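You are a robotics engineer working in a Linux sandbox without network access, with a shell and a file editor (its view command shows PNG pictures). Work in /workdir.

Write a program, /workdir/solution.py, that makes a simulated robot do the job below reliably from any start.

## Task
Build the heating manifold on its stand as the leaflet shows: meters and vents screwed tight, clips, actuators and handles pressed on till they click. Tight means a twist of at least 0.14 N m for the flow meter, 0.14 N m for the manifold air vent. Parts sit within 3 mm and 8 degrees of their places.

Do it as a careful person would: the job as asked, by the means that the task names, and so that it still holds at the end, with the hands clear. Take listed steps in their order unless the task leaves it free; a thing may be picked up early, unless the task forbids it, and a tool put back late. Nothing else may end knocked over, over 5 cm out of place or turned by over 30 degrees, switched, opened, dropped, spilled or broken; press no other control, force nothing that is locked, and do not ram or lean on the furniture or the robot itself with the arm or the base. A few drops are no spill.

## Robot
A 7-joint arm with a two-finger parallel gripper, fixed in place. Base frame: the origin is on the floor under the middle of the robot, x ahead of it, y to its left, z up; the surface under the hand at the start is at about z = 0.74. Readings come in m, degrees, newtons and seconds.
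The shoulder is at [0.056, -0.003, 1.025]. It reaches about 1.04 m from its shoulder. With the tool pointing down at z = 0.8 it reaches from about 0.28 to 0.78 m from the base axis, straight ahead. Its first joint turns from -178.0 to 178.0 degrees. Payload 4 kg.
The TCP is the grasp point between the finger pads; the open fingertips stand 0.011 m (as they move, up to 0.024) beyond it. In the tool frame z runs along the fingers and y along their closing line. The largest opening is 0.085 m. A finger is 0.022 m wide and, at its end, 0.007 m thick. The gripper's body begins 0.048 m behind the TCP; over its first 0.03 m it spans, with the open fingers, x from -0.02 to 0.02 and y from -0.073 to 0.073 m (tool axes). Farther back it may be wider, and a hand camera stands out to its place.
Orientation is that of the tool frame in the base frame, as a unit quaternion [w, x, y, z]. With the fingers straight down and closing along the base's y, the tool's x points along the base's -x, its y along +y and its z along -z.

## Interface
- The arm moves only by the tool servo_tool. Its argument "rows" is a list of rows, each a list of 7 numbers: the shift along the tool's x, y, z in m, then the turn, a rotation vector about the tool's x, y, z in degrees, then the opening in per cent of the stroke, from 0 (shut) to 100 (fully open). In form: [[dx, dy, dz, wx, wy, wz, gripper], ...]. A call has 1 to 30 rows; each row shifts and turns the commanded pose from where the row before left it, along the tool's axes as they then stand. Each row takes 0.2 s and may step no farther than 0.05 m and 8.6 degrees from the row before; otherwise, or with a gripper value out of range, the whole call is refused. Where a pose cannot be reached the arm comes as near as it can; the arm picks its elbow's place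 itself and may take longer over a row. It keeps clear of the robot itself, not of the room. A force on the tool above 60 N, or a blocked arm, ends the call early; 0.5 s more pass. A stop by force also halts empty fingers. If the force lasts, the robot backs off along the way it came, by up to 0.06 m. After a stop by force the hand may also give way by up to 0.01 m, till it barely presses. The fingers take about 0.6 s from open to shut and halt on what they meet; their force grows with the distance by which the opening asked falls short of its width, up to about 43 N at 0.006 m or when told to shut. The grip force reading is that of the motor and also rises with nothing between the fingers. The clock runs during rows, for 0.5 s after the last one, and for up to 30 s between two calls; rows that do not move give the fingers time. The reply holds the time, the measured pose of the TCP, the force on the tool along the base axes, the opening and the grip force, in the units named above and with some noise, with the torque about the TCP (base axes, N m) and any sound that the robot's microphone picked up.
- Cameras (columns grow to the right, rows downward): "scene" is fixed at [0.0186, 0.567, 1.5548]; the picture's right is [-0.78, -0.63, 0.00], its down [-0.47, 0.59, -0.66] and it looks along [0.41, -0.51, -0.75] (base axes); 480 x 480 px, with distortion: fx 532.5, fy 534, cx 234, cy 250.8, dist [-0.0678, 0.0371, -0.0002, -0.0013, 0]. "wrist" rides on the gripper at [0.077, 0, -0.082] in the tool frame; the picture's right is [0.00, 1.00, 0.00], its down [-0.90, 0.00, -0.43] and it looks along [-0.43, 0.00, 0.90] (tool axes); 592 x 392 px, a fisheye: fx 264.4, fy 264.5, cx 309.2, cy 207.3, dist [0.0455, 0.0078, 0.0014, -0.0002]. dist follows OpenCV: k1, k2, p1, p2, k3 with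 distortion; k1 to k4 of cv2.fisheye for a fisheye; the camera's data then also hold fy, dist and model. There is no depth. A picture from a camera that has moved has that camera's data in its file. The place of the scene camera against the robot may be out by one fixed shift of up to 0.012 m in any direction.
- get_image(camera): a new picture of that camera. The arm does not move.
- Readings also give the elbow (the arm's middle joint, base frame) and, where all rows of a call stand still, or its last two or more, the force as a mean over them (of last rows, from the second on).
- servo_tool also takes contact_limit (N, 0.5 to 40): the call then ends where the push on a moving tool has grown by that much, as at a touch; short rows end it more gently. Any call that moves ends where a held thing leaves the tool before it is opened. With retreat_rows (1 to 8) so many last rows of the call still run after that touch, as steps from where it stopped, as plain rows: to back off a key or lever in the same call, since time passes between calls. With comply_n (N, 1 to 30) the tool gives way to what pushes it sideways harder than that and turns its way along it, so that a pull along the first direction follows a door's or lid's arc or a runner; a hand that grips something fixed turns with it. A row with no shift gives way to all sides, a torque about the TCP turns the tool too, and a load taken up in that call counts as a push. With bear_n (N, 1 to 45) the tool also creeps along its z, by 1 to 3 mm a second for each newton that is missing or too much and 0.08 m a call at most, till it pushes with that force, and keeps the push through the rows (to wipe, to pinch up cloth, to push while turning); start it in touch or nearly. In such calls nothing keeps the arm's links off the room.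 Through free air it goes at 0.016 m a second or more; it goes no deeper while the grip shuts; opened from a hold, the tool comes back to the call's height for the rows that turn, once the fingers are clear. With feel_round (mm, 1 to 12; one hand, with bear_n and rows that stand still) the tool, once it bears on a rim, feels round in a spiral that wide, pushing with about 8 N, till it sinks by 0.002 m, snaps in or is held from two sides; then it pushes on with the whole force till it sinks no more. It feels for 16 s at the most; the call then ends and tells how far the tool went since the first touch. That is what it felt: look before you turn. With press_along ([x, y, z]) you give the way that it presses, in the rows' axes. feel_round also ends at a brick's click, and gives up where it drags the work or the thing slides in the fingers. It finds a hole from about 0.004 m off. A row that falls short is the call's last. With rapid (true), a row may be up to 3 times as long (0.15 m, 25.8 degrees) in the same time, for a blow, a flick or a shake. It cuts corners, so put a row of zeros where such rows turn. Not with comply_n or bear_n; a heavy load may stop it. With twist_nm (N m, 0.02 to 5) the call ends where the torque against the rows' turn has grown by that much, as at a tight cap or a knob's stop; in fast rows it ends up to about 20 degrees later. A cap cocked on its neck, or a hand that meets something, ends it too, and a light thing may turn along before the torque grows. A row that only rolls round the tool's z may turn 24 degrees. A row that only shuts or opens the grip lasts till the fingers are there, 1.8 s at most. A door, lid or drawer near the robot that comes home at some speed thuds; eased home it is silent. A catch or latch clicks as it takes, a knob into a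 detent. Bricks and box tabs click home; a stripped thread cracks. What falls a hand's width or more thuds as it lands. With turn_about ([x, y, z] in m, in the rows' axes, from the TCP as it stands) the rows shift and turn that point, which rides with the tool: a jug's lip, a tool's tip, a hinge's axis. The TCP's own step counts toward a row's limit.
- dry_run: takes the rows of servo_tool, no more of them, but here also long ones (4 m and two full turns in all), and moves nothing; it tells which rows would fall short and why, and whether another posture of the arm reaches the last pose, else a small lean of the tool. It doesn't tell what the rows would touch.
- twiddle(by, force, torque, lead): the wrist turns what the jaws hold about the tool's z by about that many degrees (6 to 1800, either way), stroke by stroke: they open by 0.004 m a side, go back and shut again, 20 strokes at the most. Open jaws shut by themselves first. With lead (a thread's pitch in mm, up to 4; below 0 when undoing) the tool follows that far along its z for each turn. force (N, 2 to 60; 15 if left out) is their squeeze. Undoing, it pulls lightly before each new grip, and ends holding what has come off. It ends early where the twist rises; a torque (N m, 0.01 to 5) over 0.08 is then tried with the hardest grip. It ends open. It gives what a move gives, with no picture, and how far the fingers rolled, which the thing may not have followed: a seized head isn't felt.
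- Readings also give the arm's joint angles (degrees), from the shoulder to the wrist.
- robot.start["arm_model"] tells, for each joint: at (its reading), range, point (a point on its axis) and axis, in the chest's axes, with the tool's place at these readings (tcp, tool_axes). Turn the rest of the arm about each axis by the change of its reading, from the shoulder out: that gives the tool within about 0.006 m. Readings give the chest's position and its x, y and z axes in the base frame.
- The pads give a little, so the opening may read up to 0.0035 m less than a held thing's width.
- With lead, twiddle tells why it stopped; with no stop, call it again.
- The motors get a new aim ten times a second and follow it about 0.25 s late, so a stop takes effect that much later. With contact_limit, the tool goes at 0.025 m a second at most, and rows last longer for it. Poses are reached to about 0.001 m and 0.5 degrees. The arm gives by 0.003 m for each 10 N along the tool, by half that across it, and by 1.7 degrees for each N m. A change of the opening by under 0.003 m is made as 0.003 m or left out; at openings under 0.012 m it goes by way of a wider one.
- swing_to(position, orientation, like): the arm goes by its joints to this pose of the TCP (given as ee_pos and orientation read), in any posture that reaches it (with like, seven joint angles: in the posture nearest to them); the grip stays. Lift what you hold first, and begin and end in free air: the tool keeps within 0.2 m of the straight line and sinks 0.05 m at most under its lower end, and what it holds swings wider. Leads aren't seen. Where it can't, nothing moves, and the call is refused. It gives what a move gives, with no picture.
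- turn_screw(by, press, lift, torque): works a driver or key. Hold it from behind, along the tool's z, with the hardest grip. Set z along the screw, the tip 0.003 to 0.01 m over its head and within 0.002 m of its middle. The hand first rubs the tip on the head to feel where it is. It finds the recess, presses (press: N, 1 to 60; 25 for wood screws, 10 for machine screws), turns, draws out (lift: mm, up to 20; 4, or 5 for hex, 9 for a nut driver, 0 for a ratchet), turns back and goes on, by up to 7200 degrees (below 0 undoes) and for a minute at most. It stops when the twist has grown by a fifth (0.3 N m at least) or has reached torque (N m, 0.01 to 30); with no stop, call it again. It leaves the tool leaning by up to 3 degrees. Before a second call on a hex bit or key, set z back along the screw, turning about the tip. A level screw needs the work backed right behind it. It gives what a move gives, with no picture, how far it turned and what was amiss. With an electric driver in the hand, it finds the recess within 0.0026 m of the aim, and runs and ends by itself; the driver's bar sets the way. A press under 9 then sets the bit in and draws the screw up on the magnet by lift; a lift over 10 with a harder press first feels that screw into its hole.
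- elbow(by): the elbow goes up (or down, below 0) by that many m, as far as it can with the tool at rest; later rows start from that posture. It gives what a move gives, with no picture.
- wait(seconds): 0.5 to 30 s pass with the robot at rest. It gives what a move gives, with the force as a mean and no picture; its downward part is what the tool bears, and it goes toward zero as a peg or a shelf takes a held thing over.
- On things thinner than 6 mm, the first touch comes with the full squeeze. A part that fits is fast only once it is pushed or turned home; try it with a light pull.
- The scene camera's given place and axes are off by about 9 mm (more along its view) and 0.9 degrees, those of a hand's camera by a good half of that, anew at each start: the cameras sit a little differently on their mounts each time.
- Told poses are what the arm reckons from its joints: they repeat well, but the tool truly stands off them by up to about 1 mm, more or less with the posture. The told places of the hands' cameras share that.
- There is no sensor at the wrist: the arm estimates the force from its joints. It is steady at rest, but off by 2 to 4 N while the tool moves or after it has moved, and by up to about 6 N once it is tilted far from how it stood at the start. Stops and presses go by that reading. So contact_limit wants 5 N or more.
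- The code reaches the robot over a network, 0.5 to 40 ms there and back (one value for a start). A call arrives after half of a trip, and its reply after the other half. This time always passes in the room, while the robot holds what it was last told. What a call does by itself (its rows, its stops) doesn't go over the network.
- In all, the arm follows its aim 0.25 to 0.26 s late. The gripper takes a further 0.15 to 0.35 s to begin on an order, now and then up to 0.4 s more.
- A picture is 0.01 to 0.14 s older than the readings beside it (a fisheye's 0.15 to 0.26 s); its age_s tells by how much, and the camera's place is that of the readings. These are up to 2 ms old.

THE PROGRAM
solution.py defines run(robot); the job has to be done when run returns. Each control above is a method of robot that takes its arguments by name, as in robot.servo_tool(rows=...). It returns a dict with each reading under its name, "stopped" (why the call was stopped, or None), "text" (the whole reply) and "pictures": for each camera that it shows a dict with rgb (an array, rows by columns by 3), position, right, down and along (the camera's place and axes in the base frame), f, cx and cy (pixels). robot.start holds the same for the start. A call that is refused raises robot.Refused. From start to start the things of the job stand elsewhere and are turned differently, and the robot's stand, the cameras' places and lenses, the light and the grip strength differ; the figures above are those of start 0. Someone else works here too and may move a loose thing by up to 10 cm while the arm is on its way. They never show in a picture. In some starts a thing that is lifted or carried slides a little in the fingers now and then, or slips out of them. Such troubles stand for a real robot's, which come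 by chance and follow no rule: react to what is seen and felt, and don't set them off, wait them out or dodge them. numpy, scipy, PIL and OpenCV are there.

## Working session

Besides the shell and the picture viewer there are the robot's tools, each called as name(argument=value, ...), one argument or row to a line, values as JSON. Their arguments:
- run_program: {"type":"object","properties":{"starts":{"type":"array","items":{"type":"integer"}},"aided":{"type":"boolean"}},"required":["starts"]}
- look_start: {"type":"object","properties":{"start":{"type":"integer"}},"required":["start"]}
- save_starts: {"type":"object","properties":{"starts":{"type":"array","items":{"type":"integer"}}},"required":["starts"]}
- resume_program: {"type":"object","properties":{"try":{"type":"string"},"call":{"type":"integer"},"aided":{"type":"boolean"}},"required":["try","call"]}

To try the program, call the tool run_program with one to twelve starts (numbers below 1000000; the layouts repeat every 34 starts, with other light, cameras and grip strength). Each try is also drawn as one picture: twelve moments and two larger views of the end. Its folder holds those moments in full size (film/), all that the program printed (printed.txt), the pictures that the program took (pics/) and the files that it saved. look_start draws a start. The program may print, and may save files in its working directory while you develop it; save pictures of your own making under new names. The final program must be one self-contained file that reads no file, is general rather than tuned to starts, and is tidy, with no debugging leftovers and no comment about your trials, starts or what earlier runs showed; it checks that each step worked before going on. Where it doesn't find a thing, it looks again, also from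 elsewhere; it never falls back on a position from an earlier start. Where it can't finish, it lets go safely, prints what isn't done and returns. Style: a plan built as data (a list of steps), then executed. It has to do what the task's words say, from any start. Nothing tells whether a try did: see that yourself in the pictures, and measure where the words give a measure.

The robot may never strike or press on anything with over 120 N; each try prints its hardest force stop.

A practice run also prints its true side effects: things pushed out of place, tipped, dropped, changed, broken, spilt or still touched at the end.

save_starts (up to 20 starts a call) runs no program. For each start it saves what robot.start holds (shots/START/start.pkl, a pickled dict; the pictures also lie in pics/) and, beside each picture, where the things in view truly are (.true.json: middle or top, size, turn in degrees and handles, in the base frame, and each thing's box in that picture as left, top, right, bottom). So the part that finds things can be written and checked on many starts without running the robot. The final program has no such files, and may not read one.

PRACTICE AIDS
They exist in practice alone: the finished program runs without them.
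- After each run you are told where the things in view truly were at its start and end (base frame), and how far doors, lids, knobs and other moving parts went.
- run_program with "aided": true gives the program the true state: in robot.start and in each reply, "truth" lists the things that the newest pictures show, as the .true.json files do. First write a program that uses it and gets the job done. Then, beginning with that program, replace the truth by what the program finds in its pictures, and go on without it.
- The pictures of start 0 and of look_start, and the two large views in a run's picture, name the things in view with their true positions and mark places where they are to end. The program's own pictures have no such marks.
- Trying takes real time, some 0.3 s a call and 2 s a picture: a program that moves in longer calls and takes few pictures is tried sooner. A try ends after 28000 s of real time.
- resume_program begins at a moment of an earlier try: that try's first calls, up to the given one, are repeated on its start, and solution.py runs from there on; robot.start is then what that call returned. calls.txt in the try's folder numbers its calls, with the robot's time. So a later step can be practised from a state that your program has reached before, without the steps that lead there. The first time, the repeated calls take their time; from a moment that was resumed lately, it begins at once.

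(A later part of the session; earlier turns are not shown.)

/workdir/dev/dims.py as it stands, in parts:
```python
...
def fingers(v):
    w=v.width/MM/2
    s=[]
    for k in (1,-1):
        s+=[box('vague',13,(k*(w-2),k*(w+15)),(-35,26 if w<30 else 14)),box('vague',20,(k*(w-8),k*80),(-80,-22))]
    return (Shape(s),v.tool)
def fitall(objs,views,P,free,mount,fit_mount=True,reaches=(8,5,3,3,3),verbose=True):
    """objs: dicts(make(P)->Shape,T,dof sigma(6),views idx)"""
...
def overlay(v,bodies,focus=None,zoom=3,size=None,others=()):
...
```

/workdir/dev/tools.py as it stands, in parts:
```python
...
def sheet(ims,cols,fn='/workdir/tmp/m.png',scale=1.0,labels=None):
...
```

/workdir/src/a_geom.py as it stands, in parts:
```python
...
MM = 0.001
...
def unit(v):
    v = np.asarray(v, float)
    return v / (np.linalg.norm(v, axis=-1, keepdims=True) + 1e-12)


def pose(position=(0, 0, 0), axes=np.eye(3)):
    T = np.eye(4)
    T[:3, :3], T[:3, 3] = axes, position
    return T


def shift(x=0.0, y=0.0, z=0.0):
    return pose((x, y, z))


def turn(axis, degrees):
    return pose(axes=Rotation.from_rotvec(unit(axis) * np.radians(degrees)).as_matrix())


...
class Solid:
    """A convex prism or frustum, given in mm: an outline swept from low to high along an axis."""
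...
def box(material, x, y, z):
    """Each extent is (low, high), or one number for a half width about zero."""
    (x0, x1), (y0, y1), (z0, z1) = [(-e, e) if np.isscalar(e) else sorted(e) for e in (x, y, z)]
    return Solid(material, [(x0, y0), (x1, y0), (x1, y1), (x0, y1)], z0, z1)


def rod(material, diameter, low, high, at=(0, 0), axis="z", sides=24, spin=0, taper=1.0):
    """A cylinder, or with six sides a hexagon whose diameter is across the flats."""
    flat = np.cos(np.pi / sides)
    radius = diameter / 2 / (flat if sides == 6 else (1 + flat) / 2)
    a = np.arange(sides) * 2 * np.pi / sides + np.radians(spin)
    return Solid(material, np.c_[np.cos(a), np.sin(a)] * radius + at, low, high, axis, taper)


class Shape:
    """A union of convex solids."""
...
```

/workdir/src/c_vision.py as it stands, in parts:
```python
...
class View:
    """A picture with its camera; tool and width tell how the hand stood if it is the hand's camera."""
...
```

View /workdir/tmp/m.png

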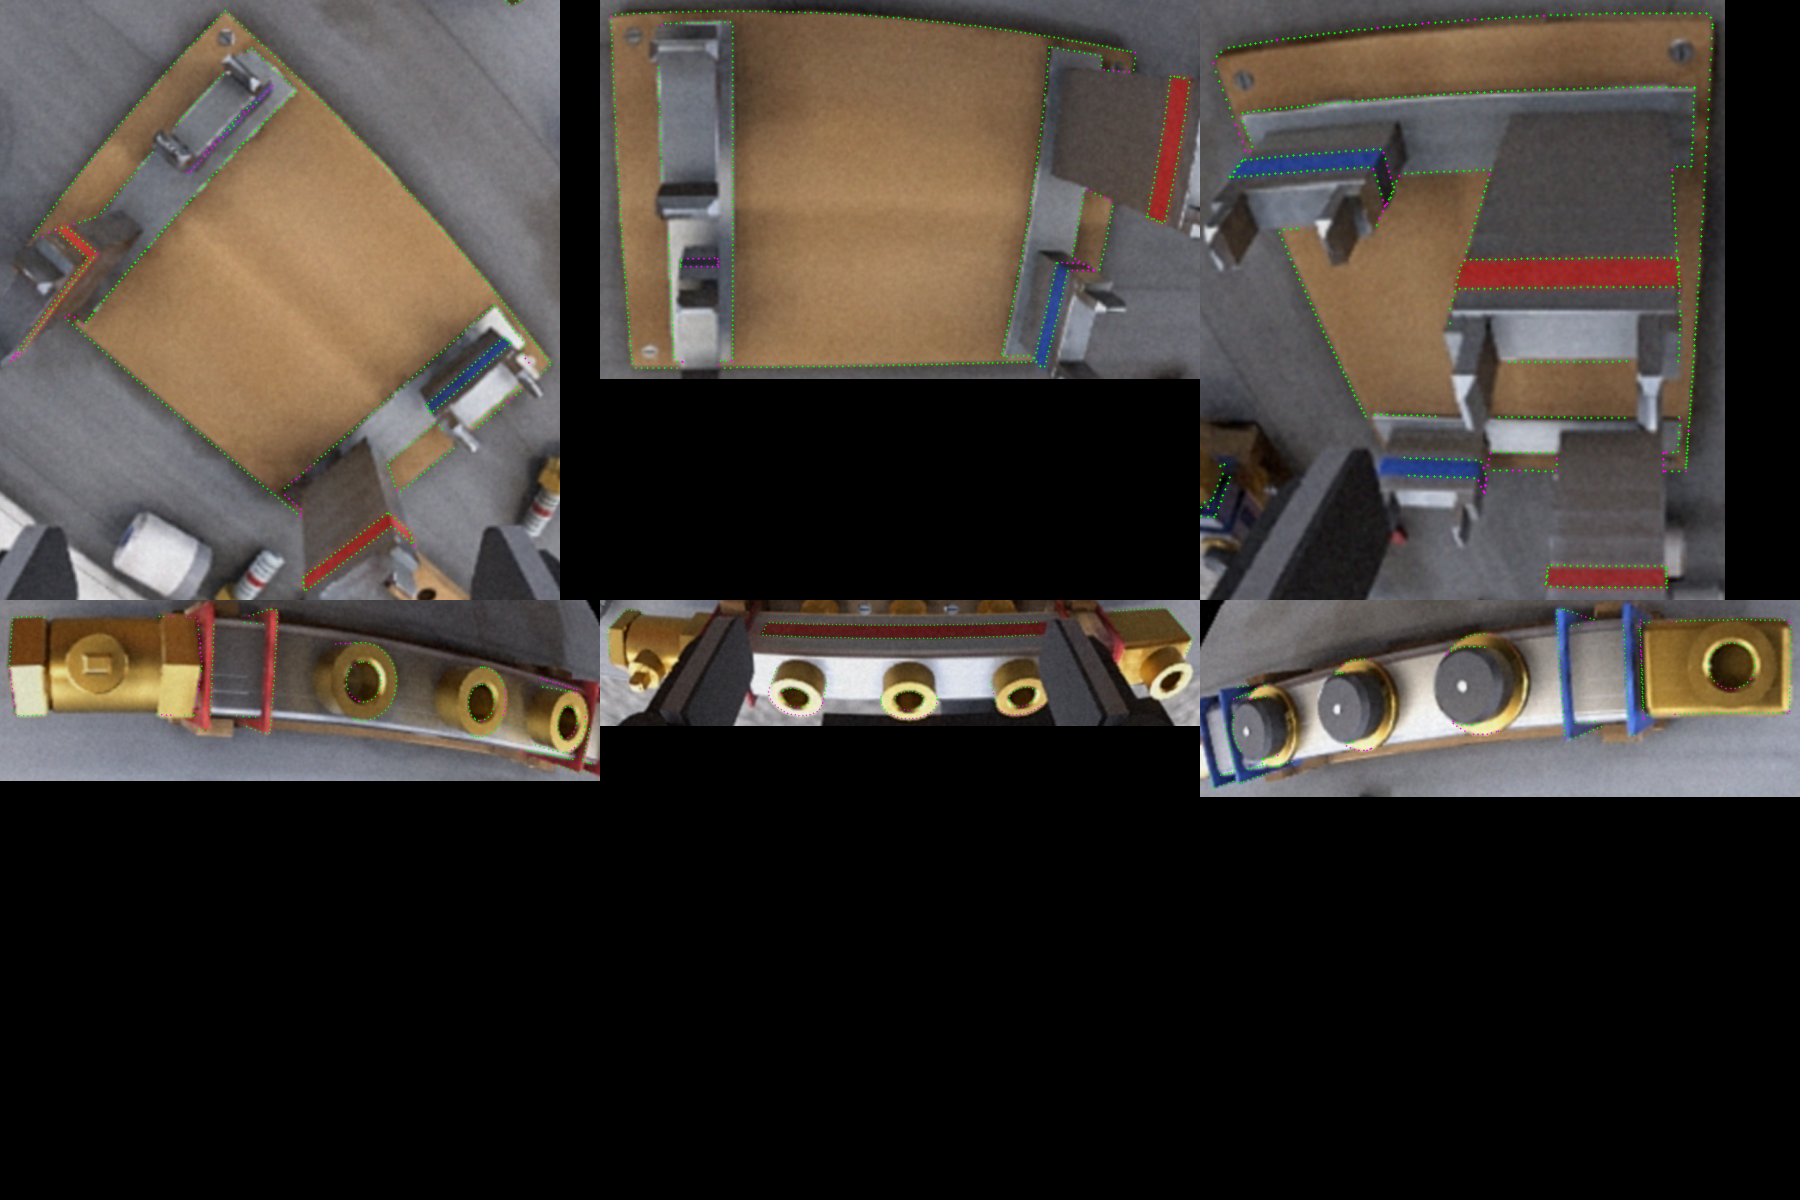

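```bash
cd /workdir; cat > dev/d2.py <<'E'
from dev.dims import *
from dev.d1 import V,D,D2
import warnings; warnings.simplefilter('ignore')
P0,mount=pickle.load(open('tmp/d1.pkl','rb'))
P=dict(msd=12,mh0=13,mh1=25,mhd=24,mtd=14.5,mL=64,mr0=43,mr1=47.5,
 vsd=12,vh0=12,vh1=18,vb1=52,vbd=29,vcd=10,vL=58,vhd=21, ad=40,ab=12,aL=50,ac=2, rd=25,rh=14,ri=16,
 cx=8,cy=25.5,ci=21.5,cb=26,cL=36,ct=6, hx=9,hy=8,hz=15,wx=25,wy=3,w0=4,w1=22,wa=13,wb=12,wc=13,
 k1=45,k2=80,kw=14,kh=14,kd=13,kp=25,kq=50, px=11,pt=24,pl=37.5,pth=7)
G=lambda P:type('G',(),P)
def meter(P):
    g=G(P); return Shape([rod('brass',g.msd,0,g.mh0),rod('brass',g.mhd,g.mh0,g.mh1,sides=6),rod('white',g.mtd,g.mh1,g.mL-2),rod('white',g.mtd,g.mL-2,g.mL,taper=.7),rod('red',g.mtd+.2,g.mr0,g.mr1)])
def vent(P):
    g=G(P); return Shape([rod('brass',g.vsd,0,g.vh0),rod('brass',g.vhd,g.vh0,g.vh1),rod('brass',g.vbd,g.vh1,g.vb1-2),rod('brass',g.vbd,g.vb1-2,g.vb1,taper=.86),rod('black',g.vcd,g.vb1,g.vL)])
def act(P):
    g=G(P); return Shape([rod('bench',g.ad,0,g.ab,sides=32),rod('white',g.ad,g.ab,g.aL-g.ac,sides=32),rod('white',g.ad,g.aL-g.ac,g.aL,taper=.9,sides=32)])
def ring(P):
    g=G(P); return Shape([rod('red',g.rd,0,g.rh),rod('vague',g.ri,1,g.rh+.05)])
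def clip(P):
    g=G(P); return Shape([Solid('black',[(-g.cy,g.cb),(g.cy,g.cb),(g.cy,g.cL-3),(g.cy-3,g.cL),(3-g.cy,g.cL),(-g.cy,g.cL-3)],-g.cx,g.cx,'x')]+[Solid('black',[(k*g.cy,0),(k*g.cy,g.cb),(k*g.ci,g.cb),(k*g.ci,g.ct),(k*(g.cy-1),0)],-g.cx,g.cx,'x') for k in (1,-1)])
def handle(P,m):
    g=G(P); return Shape([box(m,g.hx,g.hy,(0,g.hz))]+[Solid(m,[(k*g.hx,g.w0),(k*g.wa,g.w0),(k*g.wx,g.wb),(k*g.wx,g.w1),(k*g.wc,g.w1),(k*g.hx,g.hz)],-g.wy,g.wy,'y') for k in (1,-1)])
def holder(P,n):
    g=G(P); return Shape([box('wood',g.k1 if n==2 else g.k2,g.kw,(0,g.kh))]+[rod('hole',g.kd,1,g.kh+.05,(x,0)) for x in ((-g.kp,g.kp) if n==2 else (-g.kq,0,g.kq))])
def lying(make,c,yaw,tilt=90,ax=Y):
    sh=make(P); return pose(c)@turn(Z,yaw)@turn(ax,tilt)@pose(-sh.centre)
flat=[.01,.01,1e-7,1e-7,1e-7,.1]; up=[.01,.01,.001,1e-7,1e-7,.1]
objs=[dict(name='meter',make=meter,T=lying(meter,(.489,.149,.751),124,97,X),dof=up,views=[22,23,14,16]),
dict(name='meter',make=meter,T=lying(meter,(.66,.13,.751),-3,97,X),dof=up,views=[24,25,26,27,19]),
dict(name='vent',make=vent,T=lying(vent,(.723,.214,.7545),245),dof=up,views=[28,29,30,31]),
dict(name='clip',make=clip,T=lying(clip,(.553,.4,.748),-95),dof=up,views=[32,33,34,35]),
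dict(name='ring',make=ring,T=pose((.395,.444,.74)),dof=up,views=[36,37]),
dict(name='ring',make=ring,T=pose((.273,.042,.74)),dof=up,views=[56+20,56+21,56+22]),
dict(name='act',make=act,T=lying(act,(.62,-.363,.76),-2),dof=up,views=[42,43,44,45]),
dict(name='blue',make=lambda P:handle(P,'blue'),T=lying(lambda P:handle(P,'blue'),(.5455,-.422,.748),12,90,X),dof=up,views=[46,47,48,49]),
dict(name='red',make=lambda P:handle(P,'red'),T=lying(lambda P:handle(P,'red'),(.4035,-.249,.748),-46,90,X),dof=up,views=[50,51,52,53]),
dict(name='h2',make=lambda P:holder(P,2),T=pose((.472,.325,.74))@turn(Z,90),dof=up,views=[38,39]),
dict(name='h3',make=lambda P:holder(P,3),T=pose((.604,.214,.74))@turn(Z,100),dof=up,views=[40,41,16]),
]
from dev.tools import plane,mkcam
x=np.load('tmp/x3.npy')
if __name__=='__main__':
    objs[-2]['T']=pose((.4735,.3075,.74))@turn(Z,90); objs[-1]['T']=pose((.595,.2,.74))@turn(Z,98)
    P,mount=fitall(objs,V,P,[],mount,False,(16,10,6),False)
    P,mount=fitall(objs,V,P,[k for k in P if k not in ('mL','vL','aL','cL','ri','px','pt','pl','pth')],mount,False,(8,6,4,3,3,3))
    B=[(o['make'](P),o['T']) for o in objs]
    ims=[overlay(V[o['views'][j]],B,k,4,330,[fingers(V[o['views'][j]])]) for k,o in enumerate(objs) for j in (0,1) if k not in (1,5)]
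    sheet(ims,6)
E
time python3 -m dev.d2
```

```text
mount [3.03 0.1  6.01] [-0.06 -0.08  0.25]
meter sup 0.74 558 origin [461.18 132.71 754.83] centre [487.63 150.3  750.93] ypr [123.62  -0.    97.  ]
meter sup 0.69 847 origin [659.85 163.21 754.63] centre [658.2  131.49 750.73] ypr [-2.98 -0.   97.  ]
vent sup 0.62 439 origin [733.49 241.43 755.09] centre [721.23 215.15 755.09] ypr [-115.01   90.      0.  ]
clip sup 0.27 568 origin [554.32 414.8  744.85] centre [553.26 396.83 744.85] ypr [-93.35  90.     0.  ]
ring sup 0.88 126 origin [393.12 445.41 740.46] centre [393.12 445.41 747.25] ypr [ 7.92  0.   -0.  ]
ring sup 0.82 118 origin [271.49  43.35 741.44] centre [271.49  43.35 748.23] ypr [0.67 0.   0.  ]
act sup 0.84 869 origin [ 591.19 -360.33  760.26] centre [ 616.17 -361.28  760.26] ypr [-2.19 90.    0.  ]
blue sup 0.72 395 origin [ 543.6  -411.91  748.35] centre [ 545.8  -422.02  748.35] ypr [12.3 -0.  90. ]
red sup 0.74 287 origin [ 411.39 -242.33  748.64] centre [ 403.93 -249.5   748.64] ypr [-46.15   0.    90.  ]
h2 sup 0.08 527 origin [476.57 317.83 743.17] centre [476.57 317.83 750.25] ypr [96.66 -0.   -0.  ]
h3 sup 0.85 818 origin [593.52 211.81 741.84] centre [593.52 211.81 748.92] ypr [90.01 -0.   -0.  ]
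{'msd': 10.91, 'mh0': 12.3, 'mh1': 23.91, 'mhd': 23.77, 'mtd': 14.37, 'mr0': 39.8, 'mr1': 44.88, 'vsd': 11.3, 'vh0': 11.97, 'vh1': 19.42, 'vb1': 49.78, 'vbd': 28.21, 'vcd': 8.28, 'vhd': 22.14, 'ad': 40.18, 'ab': 13.97, 'ac': 0.52, 'rd': 24.64, 'rh': 13.53, 'cx': 4.81, 'cy': 26.41, 'ci': 19.45, 'cb': 22.58, 'ct': 3.42, 'hx': 9.07, 'hy': 7.54, 'hz': 15.88, 'wx': 24.86, 'wy': 2.99, 'w0': 2.83, 'w1': 20.7, 'wa': 14.15, 'wb': 11.75, 'wc': 13.08, 'k1': 46.1, 'k2': 86.17, 'kw': 14.4, 'kh': 14.19, 'kd': 14.19, 'kp': 26.26, 'kq': 59.99}
real	0m4.173s
user	0m5.331s
sys	0m0.275s
```

View /workdir/tmp/m.png

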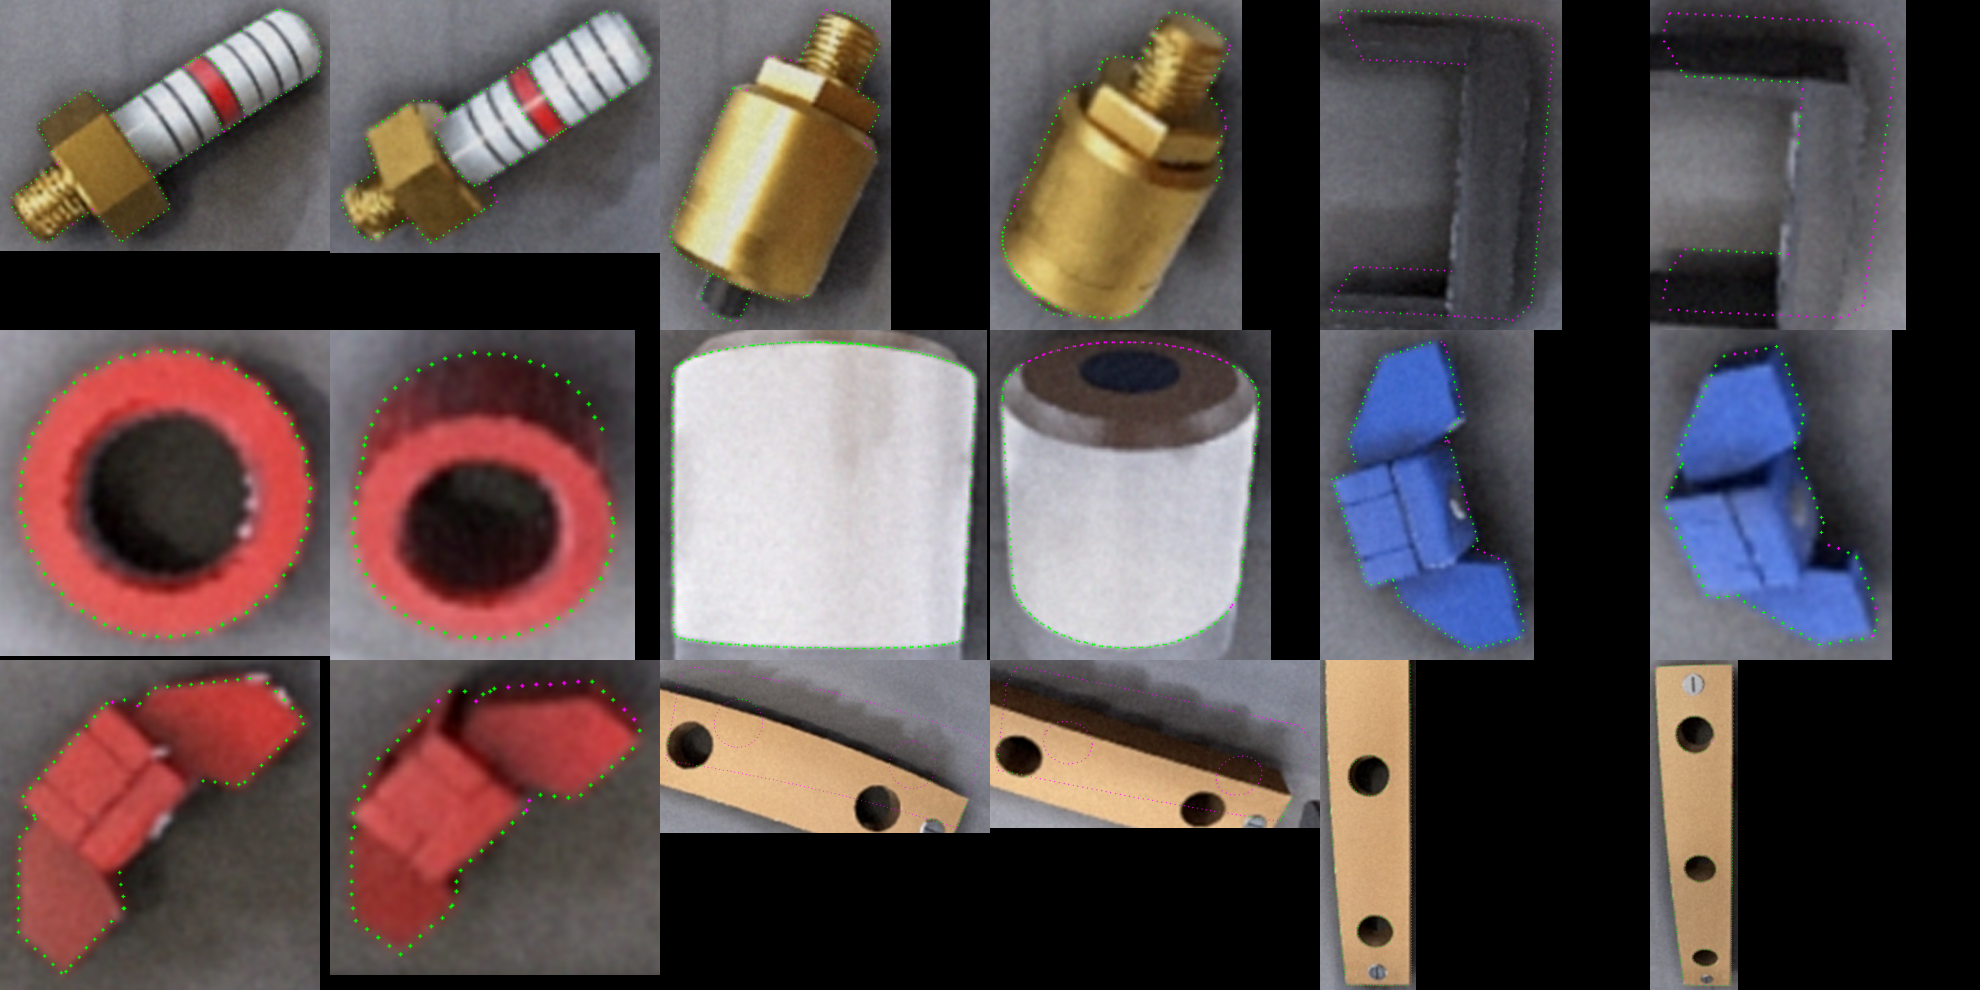

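```bash
cd /workdir
cat > src/b_parts.py <<'E'


# ---------------------------------------------------------------- the things of the job (mm, z up when fitted)

SADDLE_X, BAR_Y, BAR_Z = 88, {"red": 45, "blue": -45}, {"red": 120.5, "blue": 65.5}
PORTS_X, VENT_X, STEM_X, PORT_Z = (-50, 0, 50), 128, -132, 28


def stand_shape():
    solids = [box("wood", 124.4, 84.4, (0, 10))]
    for x in (-SADDLE_X, SADDLE_X):
        solids.append(box("steel", (x - 14.7, x + 14.7), 79.5, (10, 12)))
        for colour, y in BAR_Y.items():
            seat = BAR_Z[colour] - 15
            solids.append(box("steel", (x - 7.7, x + 7.7), (y - 26, y + 26), (10, seat)))
            solids.append(box(colour, (x - 7.9, x + 7.9), (y - 26.2, y + 26.2), (seat - 18.8, seat - 8.5)))
            solids += [box("vague", (x - 8, x + 8), (y + k * 15.5, y + k * 22), (seat, seat + 24)) for k in (1, -1)]
    return Shape(solids)


def bar_shape(colour):
    solids = [box("steel", (-100, 101), 15, 15), box(colour, 70, 15.2, (-6.3, 3.7)), box("brass", (101, 145), 14.2, 14.2),
              rod("brass", 31, -149, -112, axis="x"), rod("brass", 17.8, 0, 23, (STEM_X, 0)),
              box("brass", (STEM_X - 4, STEM_X + 4), 2.7, (23, 33))]
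    solids += [rod("brass", 32, x, x + 11, axis="x", sides=6, spin=30) for x in (-159, -111)]
    solids += [box(colour, (x - 1.2, x + 1.2), 19.6, (-18, 18.9)) for x in (-98, -78, 78, 98)]
    solids += [rod("vague", 20, -40, -15, (x, 0), sides=12) for x in PORTS_X]
    for x in PORTS_X + (VENT_X,):
        if colour == "red" or x == VENT_X:
            solids += [rod("brass", 24.3, 0, PORT_Z, (x, 0)), rod("hole", 12.5, 20, PORT_Z + 0.05, (x, 0))]
        else:
            solids += [rod("brass", 31.5, 0, 19.7, (x, 0)), rod("black", 23.4, 0, PORT_Z, (x, 0))]
    return Shape(solids)


def cradle_shape():
    return Shape([box("wood", 100, 21, (0, 6))] + [box("wood", (k * 78, k * 100), 24, (0, 36)) for k in (1, -1)])


def holder_shape(holes):
    return Shape([box("wood", holes[-1] + 26.3, 14.4, (0, 15))] + [rod("hole", 14.2, 1, 15.05, (x, 0)) for x in holes])


def clip_shape():
    bridge = [(-25.5, 26), (25.5, 26), (25.5, 33), (22.5, 36), (-22.5, 36), (-25.5, 33)]
    legs = [[(k * 25.5, 0), (k * 25.5, 26), (k * 21.5, 26), (k * 21.5, 5), (k * 24.5, 0)] for k in (1, -1)]
    return Shape([Solid("black", side, -8, 8, "x") for side in [bridge] + legs])


def handle_shape(colour):
    wings = [[(k * 9, 3), (k * 14, 3), (k * 25, 12), (k * 25, 21), (k * 13, 21), (k * 9, 16)] for k in (1, -1)]
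    return Shape([box(colour, 9, 7.6, (0, 16))] + [Solid(colour, wing, -3, 3, "y") for wing in wings])


def meter_shape():
    return Shape([rod("brass", 11.2, 0, 12), rod("brass", 23.8, 12, 24, sides=6), rod("white", 14.4, 24, 62),
                  rod("white", 14.4, 62, 64, taper=0.7), rod("red", 14.6, 40, 45)])


def ring_shape():
    return Shape([rod("red", 24.7, 0, 13.7), rod("vague", 17, -0.05, 13.75)])


def vent_shape():
    return Shape([rod("brass", 11.3, 0, 12), rod("brass", 22, 12, 18), rod("brass", 24.5, 18, 20, taper=1.16),
                  rod("brass", 28.4, 20, 49), rod("brass", 28.4, 49, 51.5, taper=0.82), rod("black", 9, 51.5, 58)])


def actuator_shape():
    return Shape([rod("grey", 40, 0, 11.5, sides=32), rod("white", 40.1, 11.5, 47, sides=32),
                  rod("white", 40.1, 47, 50, sides=32, taper=0.85), rod("blue", 15, 49, 50.1), rod("hole", 25, -0.05, 1)])
E
cat > dev/arm0.py <<'E'

import pickle
SH=np.array([0.06,0,1.0248]); LA,LB,LC=0.4208,0.3144,0.3095
LIM=np.array([[-175,175],[-126,126],[-175,175],[2,145],[-175,175],[-117,117],[-175,175.]])
def Rz(a): c,s=np.cos(a),np.sin(a); return np.array([[c,-s,0],[s,c,0],[0,0,1.]])
def Ry(a): c,s=np.cos(a),np.sin(a); return np.array([[c,0,s],[0,1,0],[-s,0,c]])
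def postures(T,swivels=range(-60,61,15)):
    P,Q=T[:3,3],T[:3,:3]
    W=np.asarray(P)-LC*Q[:,2]; v=W-SH; d=np.linalg.norm(v)
    if d>LA+LB-0.003: return []
    u=v/d; up=unit(np.array([0,0,1.])-u*u[2]); side=np.cross(u,up)
    al=np.arccos((LA*LA+d*d-LB*LB)/(2*LA*d)); q4=np.pi-np.arccos((LA*LA+LB*LB-d*d)/(2*LA*LB)); out=[]
    for sw in swivels:
        e=u*np.cos(al)+np.sin(al)*(up*np.cos(np.radians(sw))+side*np.sin(np.radians(sw)))
        for sg in (1,-1):
            q1=np.arctan2(sg*e[1],sg*e[0]); q2=sg*np.arccos(e[2]); A=Rz(q1)@Ry(q2)
            f=A.T@(v-e*LA); q3=-np.arctan2(f[1],f[0]); B=A@Rz(-q3)@Ry(q4)
            M=B.T@Q@np.diag([-1,-1,1.])
            for s6 in (1,-1):
                q=np.degrees([q1,q2,q3,q4,-np.arctan2(s6*M[1,2],s6*M[0,2]),s6*np.arccos(np.clip(M[2,2],-1,1)),-np.arctan2(s6*M[2,1],-s6*M[2,0])])
                out.append((q,sw,min((q-LIM[:,0]).min(),(LIM[:,1]-q).min())))
    return out
def best_posture(T,q0):
    c=[(abs(sw)*0.5+abs(q[2])*0.3+abs(q[4])*0.1+3*max(0,20-m)+0.05*np.abs(q-q0).sum(),q) for q,sw,m in postures(T) if m>2]
    return min(c,key=lambda x:x[0])[1]
def down(p,yaw): return pose(p)@turn(Z,yaw)@turn(Y,180)
def tipz(w): return float(np.interp(w,[0,.021,.042,.06,.085],[.024,.0235,.0215,.018,.011]))
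STD=('time_s','ee_pos','orientation','contact_force','moment','gripper_width','gripper_force','joint angles','elbow','chest position','chest axes','mean force',"joints allow a turn about the tool's z of")
class Arm:
    def __init__(s,robot,mount=np.eye(4)):
        s.robot=robot; s.take(robot.start); s.grip=0 if robot.start['gripper_force']>15 else min(100,s.width/0.085*100); s.D=[]; s.mount=mount; s.log=open('log.txt','w'); s.n=0
    def take(s,r):
        s.last=r; q=r['orientation']
        s.T=pose(r['ee_pos'],Rotation.from_quat([*q[1:],q[0]]).as_matrix()); s.width=r['gripper_width']; s.F=np.array(r['contact_force'])
        return r
    def call(s,name,tag='',**kw):
        r=s.take(getattr(s.robot,name)(**kw)); s.n+=1
        ex=[l for l in r['text'].split('\n') if l.split(':')[0] not in STD]
        print(s.n,name[:5],tag,r['time_s'],np.round(s.T[:3,3]*1000,1),'F',r['contact_force'],'M',r['moment'],'w',r['gripper_width'],r['gripper_force'],*ex,file=s.log,flush=True)
        return r
    def rows(s,T,step=0.045,deg=8.0):
        A=s.T; w=Rotation.from_matrix(A[:3,:3].T@T[:3,:3]).as_rotvec(); d=T[:3,3]-A[:3,3]
        n=max(1,int(np.ceil(np.linalg.norm(d)/step)),int(np.ceil(np.degrees(np.linalg.norm(w))/deg)))
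        dR=Rotation.from_rotvec(w/n).as_matrix(); R=A[:3,:3]; out=[]
        for i in range(n): out.append([float(x) for x in (*(R.T@d/n),*np.degrees(w/n),s.grip)]); R=R@dR
        return out
    def go(s,T,tag='',step=0.045,deg=8.0,hold=0,**kw):
        while True:
            rows=s.rows(T,step,deg)+[[0]*6+[s.grip]]*hold
            r=s.call('servo_tool',tag,rows=rows[:30],**kw)
            if len(rows)<=30 or r['stopped']: return r
    def jaws(s,w,tag='jaws'):
        s.grip=float(min(100,w/0.085*100)); return s.call('servo_tool',tag,rows=[[0]*6+[s.grip]]*2)
    def still(s,n=2,tag='still',**kw): return s.call('servo_tool',tag,rows=[[0]*6+[s.grip]]*n,**kw)
    def swing(s,T,q=None,tag=''):
        if q is None: q=best_posture(T,np.array(s.last['joint angles']))
        x,y,z,w=Rotation.from_matrix(T[:3,:3]).as_quat()
        return s.call('swing_to',tag,position=T[:3,3].tolist(),orientation=[w,x,y,z],like=q.tolist())
    def over(s,T,h=1.0,tag=''):
        if s.T[2,3]<h-0.01: s.go(shift(z=h-s.T[2,3])@s.T,'up')
        s.swing(shift(z=h-T[2,3])@T); return s.go(T,tag)
    def look(s,tag='',cam='wrist'):
        s.call('wait',seconds=0.5)
        r=s.call('get_image',tag,camera=cam); p=r['pictures'][cam]
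        s.D.append(dict(tag=tag,pic=p,p=s.T[:3,3],R=s.T[:3,:3],w=s.width,truth=r.get('truth'),n=s.n)); pickle.dump(s.D,open('D.pkl','wb'))
        return View(p,s.T,s.width,s.mount)
MOUNT3=pose(np.array([3.03,0.1,6.01])*MM,Rotation.from_rotvec([-0.06,-0.08,0.25],degrees=True).as_matrix())
STAND3=pose((0.52356,-0.04814,0.74))@turn(Z,-89.96)
def at(x=0,y=0,z=0): return shift(x*MM,y*MM,z*MM)
FLIP=turn(Y,180)
E
cat > dev/mk.sh <<'E'
#!/bin/bash
cd /workdir; cat src/a_geom.py src/b_parts.py src/c_vision.py dev/arm0.py dev/$1.py > solution.py
E
chmod +x dev/mk.sh
cat > dev/e5.py <<'E'
def run(robot):
    a=Arm(robot,MOUNT3)
    T=down((0.45,0.38,0.85),200); a.over(T,tag='target 450 380 850')
    for i in range(3): a.still()
    for i in range(4): a.go(T,'same')
    for i in range(6): a.call('servo_tool','+0.3x',rows=[[0.0003,0,0,0,0,0,100]])
    for i in range(3): a.go(T,'same hold',hold=2)
    for i in range(3): a.call('wait',seconds=1)
    a.jaws(0)
    a.go(down((0.45,0.40,0.78),200),'450 400 780')
    a.go(down((0.45,0.40,0.755),200),'touch',step=0.002,contact_limit=5)
    a.still(3); a.still(3)
    a.still(10,'bear10',bear_n=10); a.still(10,'bear20',bear_n=20)
    a.go(down((0.45,0.40,0.78),200),'450 400 780')
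    # bars
    for col,o in (('blue',(0.3341,-0.2432,0.7867)),('red',(0.3336,0.1363,0.7867))):
        B=pose(o)@turn(Z,-89.95); G=at(-22,0,13)@turn(Z,180 if col=='blue' else 180)@FLIP
        a.jaws(0.055); a.over(shift(z=.06)@B@G); a.go(B@G,'grasp',step=0.01); a.still(3); a.jaws(0); a.still(3)
        a.go(shift(z=.02)@a.T,'lift',step=0.005); a.still(3); a.go(shift(z=.1)@a.T,'lift',step=0.02); a.still(3); a.look('held')
        S=STAND3@at(0,BAR_Y[col],BAR_Z[col])
        a.go(shift(z=.22)@B@G); a.go(shift(z=.1)@S@G,step=0.025); a.go(shift(z=.045)@S@G,'above',step=0.02); a.go(shift(z=.045)@S@G,'above');a.look('above'); a.look('s','scene')
        a.go(shift(z=-.004)@S@G,'lower to %s'%np.round((S@G)[:3,3]*1000,1),step=0.003,contact_limit=12); a.still(3)
        a.jaws(0.045); a.go(shift(z=.1)@a.T,step=0.02); a.look('placed')
    for x in (-100,0,100):
        a.over(STAND3@at(x,-10,215)@turn(Z,-90)@FLIP); a.look('done')
E
dev/mk.sh e5
```

```text
(no output)
```

run_program(
  starts=[3],
)

```text
start 3: the program crashed; ended at 59 s after 43 calls; force stops 0; side effects: mf back is still touched; picture: runs/010_start3/film.png
truly, at the start (base frame, m): flow bar middle [0.335, 0.142, 0.782], turned -90.0 degrees; return bar middle [0.335, -0.238, 0.782], turned -90.0 degrees; red lock ring middle [0.535, 0.243, 0.747], turned -87.0 degrees; red lock ring middle [0.395, 0.444, 0.747], turned -52.0 degrees; red lock ring middle [0.273, 0.042, 0.747], turned -9.0 degrees; saddle clip middle [0.348, 0.358, 0.748], turned -46.0 degrees; saddle clip middle [0.553, 0.4, 0.748], turned -95.0 degrees; saddle clip middle [0.466, -0.422, 0.748], turned -103.0 degrees; saddle clip middle [0.258, -0.172, 0.748], turned -162.0 degrees; flow meter middle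 [0.66, 0.13, 0.751], turned -3.0 degrees; valve actuator middle [0.62, -0.363, 0.76], turned -2.0 degrees; flow meter middle [0.675, 0.062, 0.751], turned -81.0 degrees; valve actuator middle [0.688, 0.001, 0.76], turned -82.0 degrees; flow meter middle [0.489, 0.149, 0.751], turned 124.0 degrees; valve actuator middle [0.586, -0.248, 0.76], turned 1.0 degrees; manifold air vent middle [0.723, 0.214, 0.754], turned 65.0 degrees
truly, at the end (base frame, m): flow bar middle [0.335, 0.142, 0.782], turned -90.0 degrees; return bar middle [0.334, -0.238, 0.902], turned -90.0 degrees; red lock ring middle [0.535, 0.243, 0.747], turned -87.0 degrees; red lock ring middle [0.395, 0.444, 0.747], turned -52.0 degrees; red lock ring middle [0.273, 0.042, 0.747], turned -9.0 degrees; saddle clip middle [0.348, 0.358, 0.748], turned -46.0 degrees; saddle clip middle [0.553, 0.4, 0.748], turned -95.0 degrees; saddle clip middle [0.466, -0.422, 0.748], turned -103.0 degrees; saddle clip middle [0.258, -0.172, 0.748], turned -162.0 degrees; flow meter middle [0.66, 0.13, 0.751], turned -3.0 degrees; valve actuator middle [0.62, -0.363, 0.76], turned -2.0 degrees; flow meter middle [0.675, 0.062, 0.751], turned -81.0 degrees; valve actuator middle [0.688, 0.001, 0.76], turned -82.0 degrees; flow meter middle [0.489, 0.149, 0.751], turned 124.0 degrees; valve actuator middle [0.586, -0.248, 0.76], turned 1.0 degrees; manifold air vent middle [0.723, 0.214, 0.754], turned 65.0 degrees
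Traceback (most recent call last):
  File "solution.py", line 449, in run
    a.go(shift(z=.02)@a.T,'lift',step=0.005); a.still(3); a.go(shift(z=.1)@a.T,'lift',step=0.02); a.still(3); a.look('held')
                                                                                                              ~~~~~~^^^^^^^^
  File "solution.py", line 424, in look
    r=s.call('get_image',tag,camera=cam); p=r['pictures'][cam]
  File "solution.py", line 397, in call
    r=s.take(getattr(s.robot,name)(**kw)); s.n+=1
  File "solution.py", line 393, in take
    s.last=r; q=r['orientation']
                ~^^^^^^^^^^^^^^^
KeyError: 'orientation'
```

```bash
cd /workdir; cat $(ls -d runs/* | tail -1)/log.txt | grep -v -e get_i -e "wait  " | cut -c1-220
```

```text
1 swing  6.2 [ 450.2  380.2 1000.2] F [-1.1, -2.4, 0.8] M [0.35, -0.09, -0.09] w 0.0851 0.1
2 servo target 450 380 850 7.7 [448.9 379.9 850. ] F [0.1, -0.6, 1.3] M [0.09, 0.21, -0.13] w 0.0851 0.0
3 servo still 8.6 [449.8 379.6 849.9] F [-0.1, -0.9, 1.2] M [0.1, 0.19, -0.13] w 0.0851 0.0
4 servo still 9.5 [449.8 379.6 849.9] F [0.1, -0.8, 1.3] M [0.09, 0.23, -0.12] w 0.0851 0.0
5 servo still 10.4 [449.8 379.6 849.9] F [0.1, -0.9, 1.2] M [0.1, 0.22, -0.15] w 0.0851 0.1
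6 servo same 11.1 [449.1 380.6 850. ] F [-0.3, -1.5, 1.2] M [0.22, 0.18, -0.19] w 0.0851 0.1
7 servo same 11.8 [450.8 379.7 849.8] F [-1.3, -1.1, 1.8] M [0.15, 0.05, -0.15] w 0.0851 0.1
8 servo same 12.5 [450.7 379.8 849.8] F [-1.4, -1.1, 1.8] M [0.14, 0.07, -0.14] w 0.0851 0.2
9 servo same 13.2 [449.1 380.6 850. ] F [-1.0, -1.2, 2.4] M [0.19, 0.09, -0.15] w 0.0851 0.1
10 servo +0.3x 13.9 [449.2 380.5 849.9] F [-0.9, -1.2, 2.3] M [0.18, 0.13, -0.16] w 0.0851 0.0
11 servo +0.3x 14.6 [449.2 380.5 849.9] F [-0.8, -1.4, 2.3] M [0.18, 0.14, -0.14] w 0.0851 0.1
12 servo +0.3x 15.3 [450.1 381.  849.9] F [-0.7, -0.8, 2.0] M [0.18, 0.18, -0.11] w 0.0851 0.1
13 servo +0.3x 16.0 [450.  381.  849.8] F [-0.7, -0.4, 2.1] M [0.13, 0.19, -0.12] w 0.0851 0.1
14 servo +0.3x 16.7 [450.1 381.  849.9] F [-0.8, -0.6, 2.3] M [0.15, 0.18, -0.12] w 0.0851 0.1
15 servo +0.3x 17.4 [450.1 381.  849.9] F [-0.9, -0.5, 2.2] M [0.16, 0.16, -0.13] w 0.0851 0.1
16 servo same hold 18.5 [450.8 380.  850.2] F [-0.9, -0.6, 1.7] M [0.17, 0.15, -0.07] w 0.0851 0.0
17 servo same hold 19.6 [449.8 379.6 850.2] F [-1.0, -1.8, 1.4] M [0.36, 0.1, -0.15] w 0.0851 0.0
18 servo same hold 20.7 [450.6 380.1 849.9] F [-1.1, -1.6, 0.7] M [0.29, 0.03, -0.14] w 0.0851 0.0
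22 servo jaws 27.1 [450.6 380.1 850. ] F [-1.2, -0.9, 0.7] M [0.14, 0.03, -0.13] w 0.0 28.7
23 servo 450 400 780 28.2 [449.3 400.1 779.8] F [-1.3, -0.6, -0.1] M [0.24, -0.06, -0.11] w 0.0 28.5
24 servo touch 30.9 [449.7 400.3 763.8] F [-1.3, 0.0, 3.0] M [-0.01, -0.18, -0.07] w 0.0 28.1 stopped in row 11: the force on the tool changed by as much as was asked; the commanded pose now lies on the row's line, as fa
25 servo still 31.9 [449.8 400.4 763.8] F [-1.1, 0.2, 2.3] M [-0.03, -0.19, -0.08] w 0.0 28.1
26 servo still 33.0 [449.8 400.4 763.8] F [-1.1, 0.3, 2.5] M [-0.01, -0.16, -0.07] w 0.0 29.1
27 servo bear10 35.5 [449.9 400.4 763.8] F [-2.9, -1.6, 9.1] M [-0.08, -0.13, -0.07] w 0.0 28.9
28 servo bear20 38.1 [449.9 400.4 763.7] F [-6.0, -5.0, 21.3] M [-0.14, -0.02, -0.08] w 0.0 28.2
29 servo 450 400 780 38.8 [450.4 400.2 769.3] F [-0.8, -0.8, 2.1] M [0.09, -0.25, -0.3] w 0.0 28.6
30 servo jaws 40.3 [450.7 400.8 771.2] F [-2.7, 0.2, 3.9] M [0.03, -0.17, -0.26] w 0.0564 0.0
31 servo up 42.0 [449.9 399.9 998.2] F [-1.2, -1.6, 0.1] M [0.27, 0.1, 0.12] w 0.0547 0.0
32 swing  46.3 [ 333.3 -221.1  999.5] F [-1.0, -0.7, 0.8] M [0.21, 0.04, -0.03] w 0.0552 0.1
33 servo  47.6 [ 334.9 -221.8  859.6] F [-1.3, -1.0, 0.9] M [0.19, -0.14, -0.06] w 0.0552 0.1
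34 servo grasp 49.3 [ 334.3 -221.5  800.6] F [-1.6, 0.4, 2.4] M [-0.11, 0.08, -0.15] w 0.0552 0.1
35 servo still 50.4 [ 334.3 -221.6  800.6] F [-1.9, -0.1, 2.2] M [-0.02, 0.02, -0.16] w 0.0552 0.0
36 servo jaws 51.7 [ 334.3 -221.7  800.7] F [-1.6, -0.8, 3.3] M [0.26, -0.01, -0.1] w 0.032 39.8
37 servo still 52.8 [ 334.  -221.6  800.7] F [-2.0, -0.2, 2.1] M [-0.27, 0.1, -0.15] w 0.032 40.0
38 servo lift 54.3 [ 334.4 -221.4  820.8] F [-0.8, -0.3, -6.2] M [0.29, 0.0, -0.05] w 0.032 39.5
39 servo still 55.4 [ 334.3 -221.4  819.8] F [-1.4, -0.7, -5.5] M [0.37, -0.1, 0.01] w 0.032 39.7
40 servo lift 56.9 [ 333.7 -221.4  920.8] F [0.2, -1.8, -5.0] M [0.41, 0.05, -0.14] w 0.032 39.9
41 servo still 58.0 [ 333.7 -221.3  920.3] F [-0.1, -1.7, -4.9] M [0.41, 0.02, -0.16] w 0.032 40.1
```

```bash
cd /workdir; grep "stopped" $(ls -d runs/* | tail -1)/log.txt | cut -c100-600; python3 - <<'E'
s=open('dev/arm0.py').read()
s=s.replace("        r=s.take(getattr(s.robot,name)(**kw)); s.n+=1\n","        r=getattr(s.robot,name)(**kw); s.n+=1\n        if name=='get_image': return r\n        s.take(r)\n")
s=s.replace("s.log=open('log.txt','w'); s.n=0","s.log=open('log.txt','w'); s.n=0; s.C=s.T")
s=s.replace("A=s.T; w=Rot","A=s.C; w=Rot")
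s=s.replace("""            if len(rows)<=30 or r['stopped']: return r
""","""            s.C=T if len(rows)<=30 and not r['stopped'] and 'bear_n' not in kw and 'comply_n' not in kw else s.T
            if len(rows)<=30 or r['stopped']: return r
    def fine(s,T,tag='',tol=0.35,step=0.02):
        s.go(T,tag,step=step,hold=1)
        for i in range(6):
            e=T[:3,3]-s.T[:3,3]
            if np.linalg.norm(e[:2])<tol*MM and abs(e[2])<MM: break
            s.go(pose(e*0.7)@s.C,'fine %s'%np.round(e*1000,1),hold=1)
    def lift(s,dz,tag='lift',step=0.01):
        s.go(shift(z=dz)@s.C,tag,step=step,hold=1); s.C=s.T
""")
s=s.replace("        return s.call('swing_to',tag,position=T[:3,3].tolist(),orientation=[w,x,y,z],like=q.tolist())","        s.C=T; return s.call('swing_to',tag,position=T[:3,3].tolist(),orientation=[w,x,y,z],like=q.tolist())")
s=s.replace("*ex,file=s.log","*[e.replace('the force on the tool changed by as much as was asked','TOUCH').split('; the commanded pose now')[0] for e in ex],file=s.log")
open('dev/arm0.py','w').write(s)
E
cat > dev/e5.py <<'E'
def run(robot):
    a=Arm(robot,MOUNT3)
    for col,o in (('blue',(0.3341,-0.2432,0.7867)),('red',(0.3336,0.1363,0.7867))):
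        B=pose(o)@turn(Z,-89.95); G=at(-10 if col=='red' else -22,0,13)@turn(Z,90)@turn(Z,90)@FLIP
        a.jaws(0.055); a.over(shift(z=.06)@B@G); a.fine(B@G,'grasp',step=0.01); a.jaws(0); a.still(3)
        a.lift(.02,step=0.005); a.lift(.1,step=0.02); a.still(3); a.look('held')
        S=STAND3@at(0,BAR_Y[col],BAR_Z[col])
        a.go(shift(z=.22)@B@G); a.go(shift(z=.1)@S@G,step=0.025); a.fine(shift(z=.045)@S@G,'above');a.look('above'); a.look('s','scene')
        a.go(shift(z=-.004)@S@G,'lower to %s'%np.round((S@G)[:3,3]*1000,1),step=0.003,contact_limit=12); a.still(3)
        a.jaws(0.045); a.lift(.1,step=0.02); a.look('placed')
    for x in (-100,0,100):
        a.over(STAND3@at(x,-10,215)@turn(Z,-90)@FLIP); a.look('done')
E
dev/mk.sh e5
```

```text
ed in row 11: the force on the tool changed by as much as was asked; the commanded pose now lies on the row's line, as far along as the tool got
```

run_program(
  starts=[3],
)

```text
start 3: the program ran to its end; ended at 91 s after 73 calls; force stops 0; side effects: none; picture: runs/011_start3/film.png
truly, at the start (base frame, m): flow bar middle [0.335, 0.142, 0.782], turned -90.0 degrees; return bar middle [0.335, -0.238, 0.782], turned -90.0 degrees; red lock ring middle [0.535, 0.243, 0.747], turned -87.0 degrees; red lock ring middle [0.395, 0.444, 0.747], turned -52.0 degrees; red lock ring middle [0.273, 0.042, 0.747], turned -9.0 degrees; saddle clip middle [0.348, 0.358, 0.748], turned -46.0 degrees; saddle clip middle [0.553, 0.4, 0.748], turned -95.0 degrees; saddle clip middle [0.466, -0.422, 0.748], turned -103.0 degrees; saddle clip middle [0.258, -0.172, 0.748], turned -162.0 degrees; flow meter middle [0.66, 0.13, 0.751], turned -3.0 degrees; valve actuator middle [0.62, -0.363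, 0.76], turned -2.0 degrees; flow meter middle [0.675, 0.062, 0.751], turned -81.0 degrees; valve actuator middle [0.688, 0.001, 0.76], turned -82.0 degrees; flow meter middle [0.489, 0.149, 0.751], turned 124.0 degrees; valve actuator middle [0.586, -0.248, 0.76], turned 1.0 degrees; manifold air vent middle [0.723, 0.214, 0.754], turned 65.0 degrees
truly, at the end (base frame, m): flow bar middle [0.569, -0.044, 0.857], turned -90.0 degrees; return bar middle [0.48, -0.043, 0.802], turned -90.0 degrees; red lock ring middle [0.535, 0.243, 0.747], turned -87.0 degrees; red lock ring middle [0.395, 0.444, 0.747], turned -52.0 degrees; red lock ring middle [0.273, 0.042, 0.747], turned -9.0 degrees; saddle clip middle [0.348, 0.358, 0.748], turned -46.0 degrees; saddle clip middle [0.553, 0.4, 0.748], turned -95.0 degrees; saddle clip middle [0.466, -0.422, 0.748], turned -103.0 degrees; saddle clip middle [0.258, -0.172, 0.748], turned -162.0 degrees; flow meter middle [0.66, 0.13, 0.751], turned -3.0 degrees; valve actuator middle [0.62, -0.363, 0.76], turned -2.0 degrees; flow meter middle [0.675, 0.062, 0.751], turned -81.0 degrees; valve actuator middle [0.688, 0.001, 0.76], turned -82.0 degrees; flow meter middle [0.489, 0.149, 0.751], turned 124.0 degrees; valve actuator middle [0.586, -0.248, 0.76], turned 1.0 degrees; manifold air vent middle [0.723, 0.214, 0.754], turned 65.0 degrees
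```

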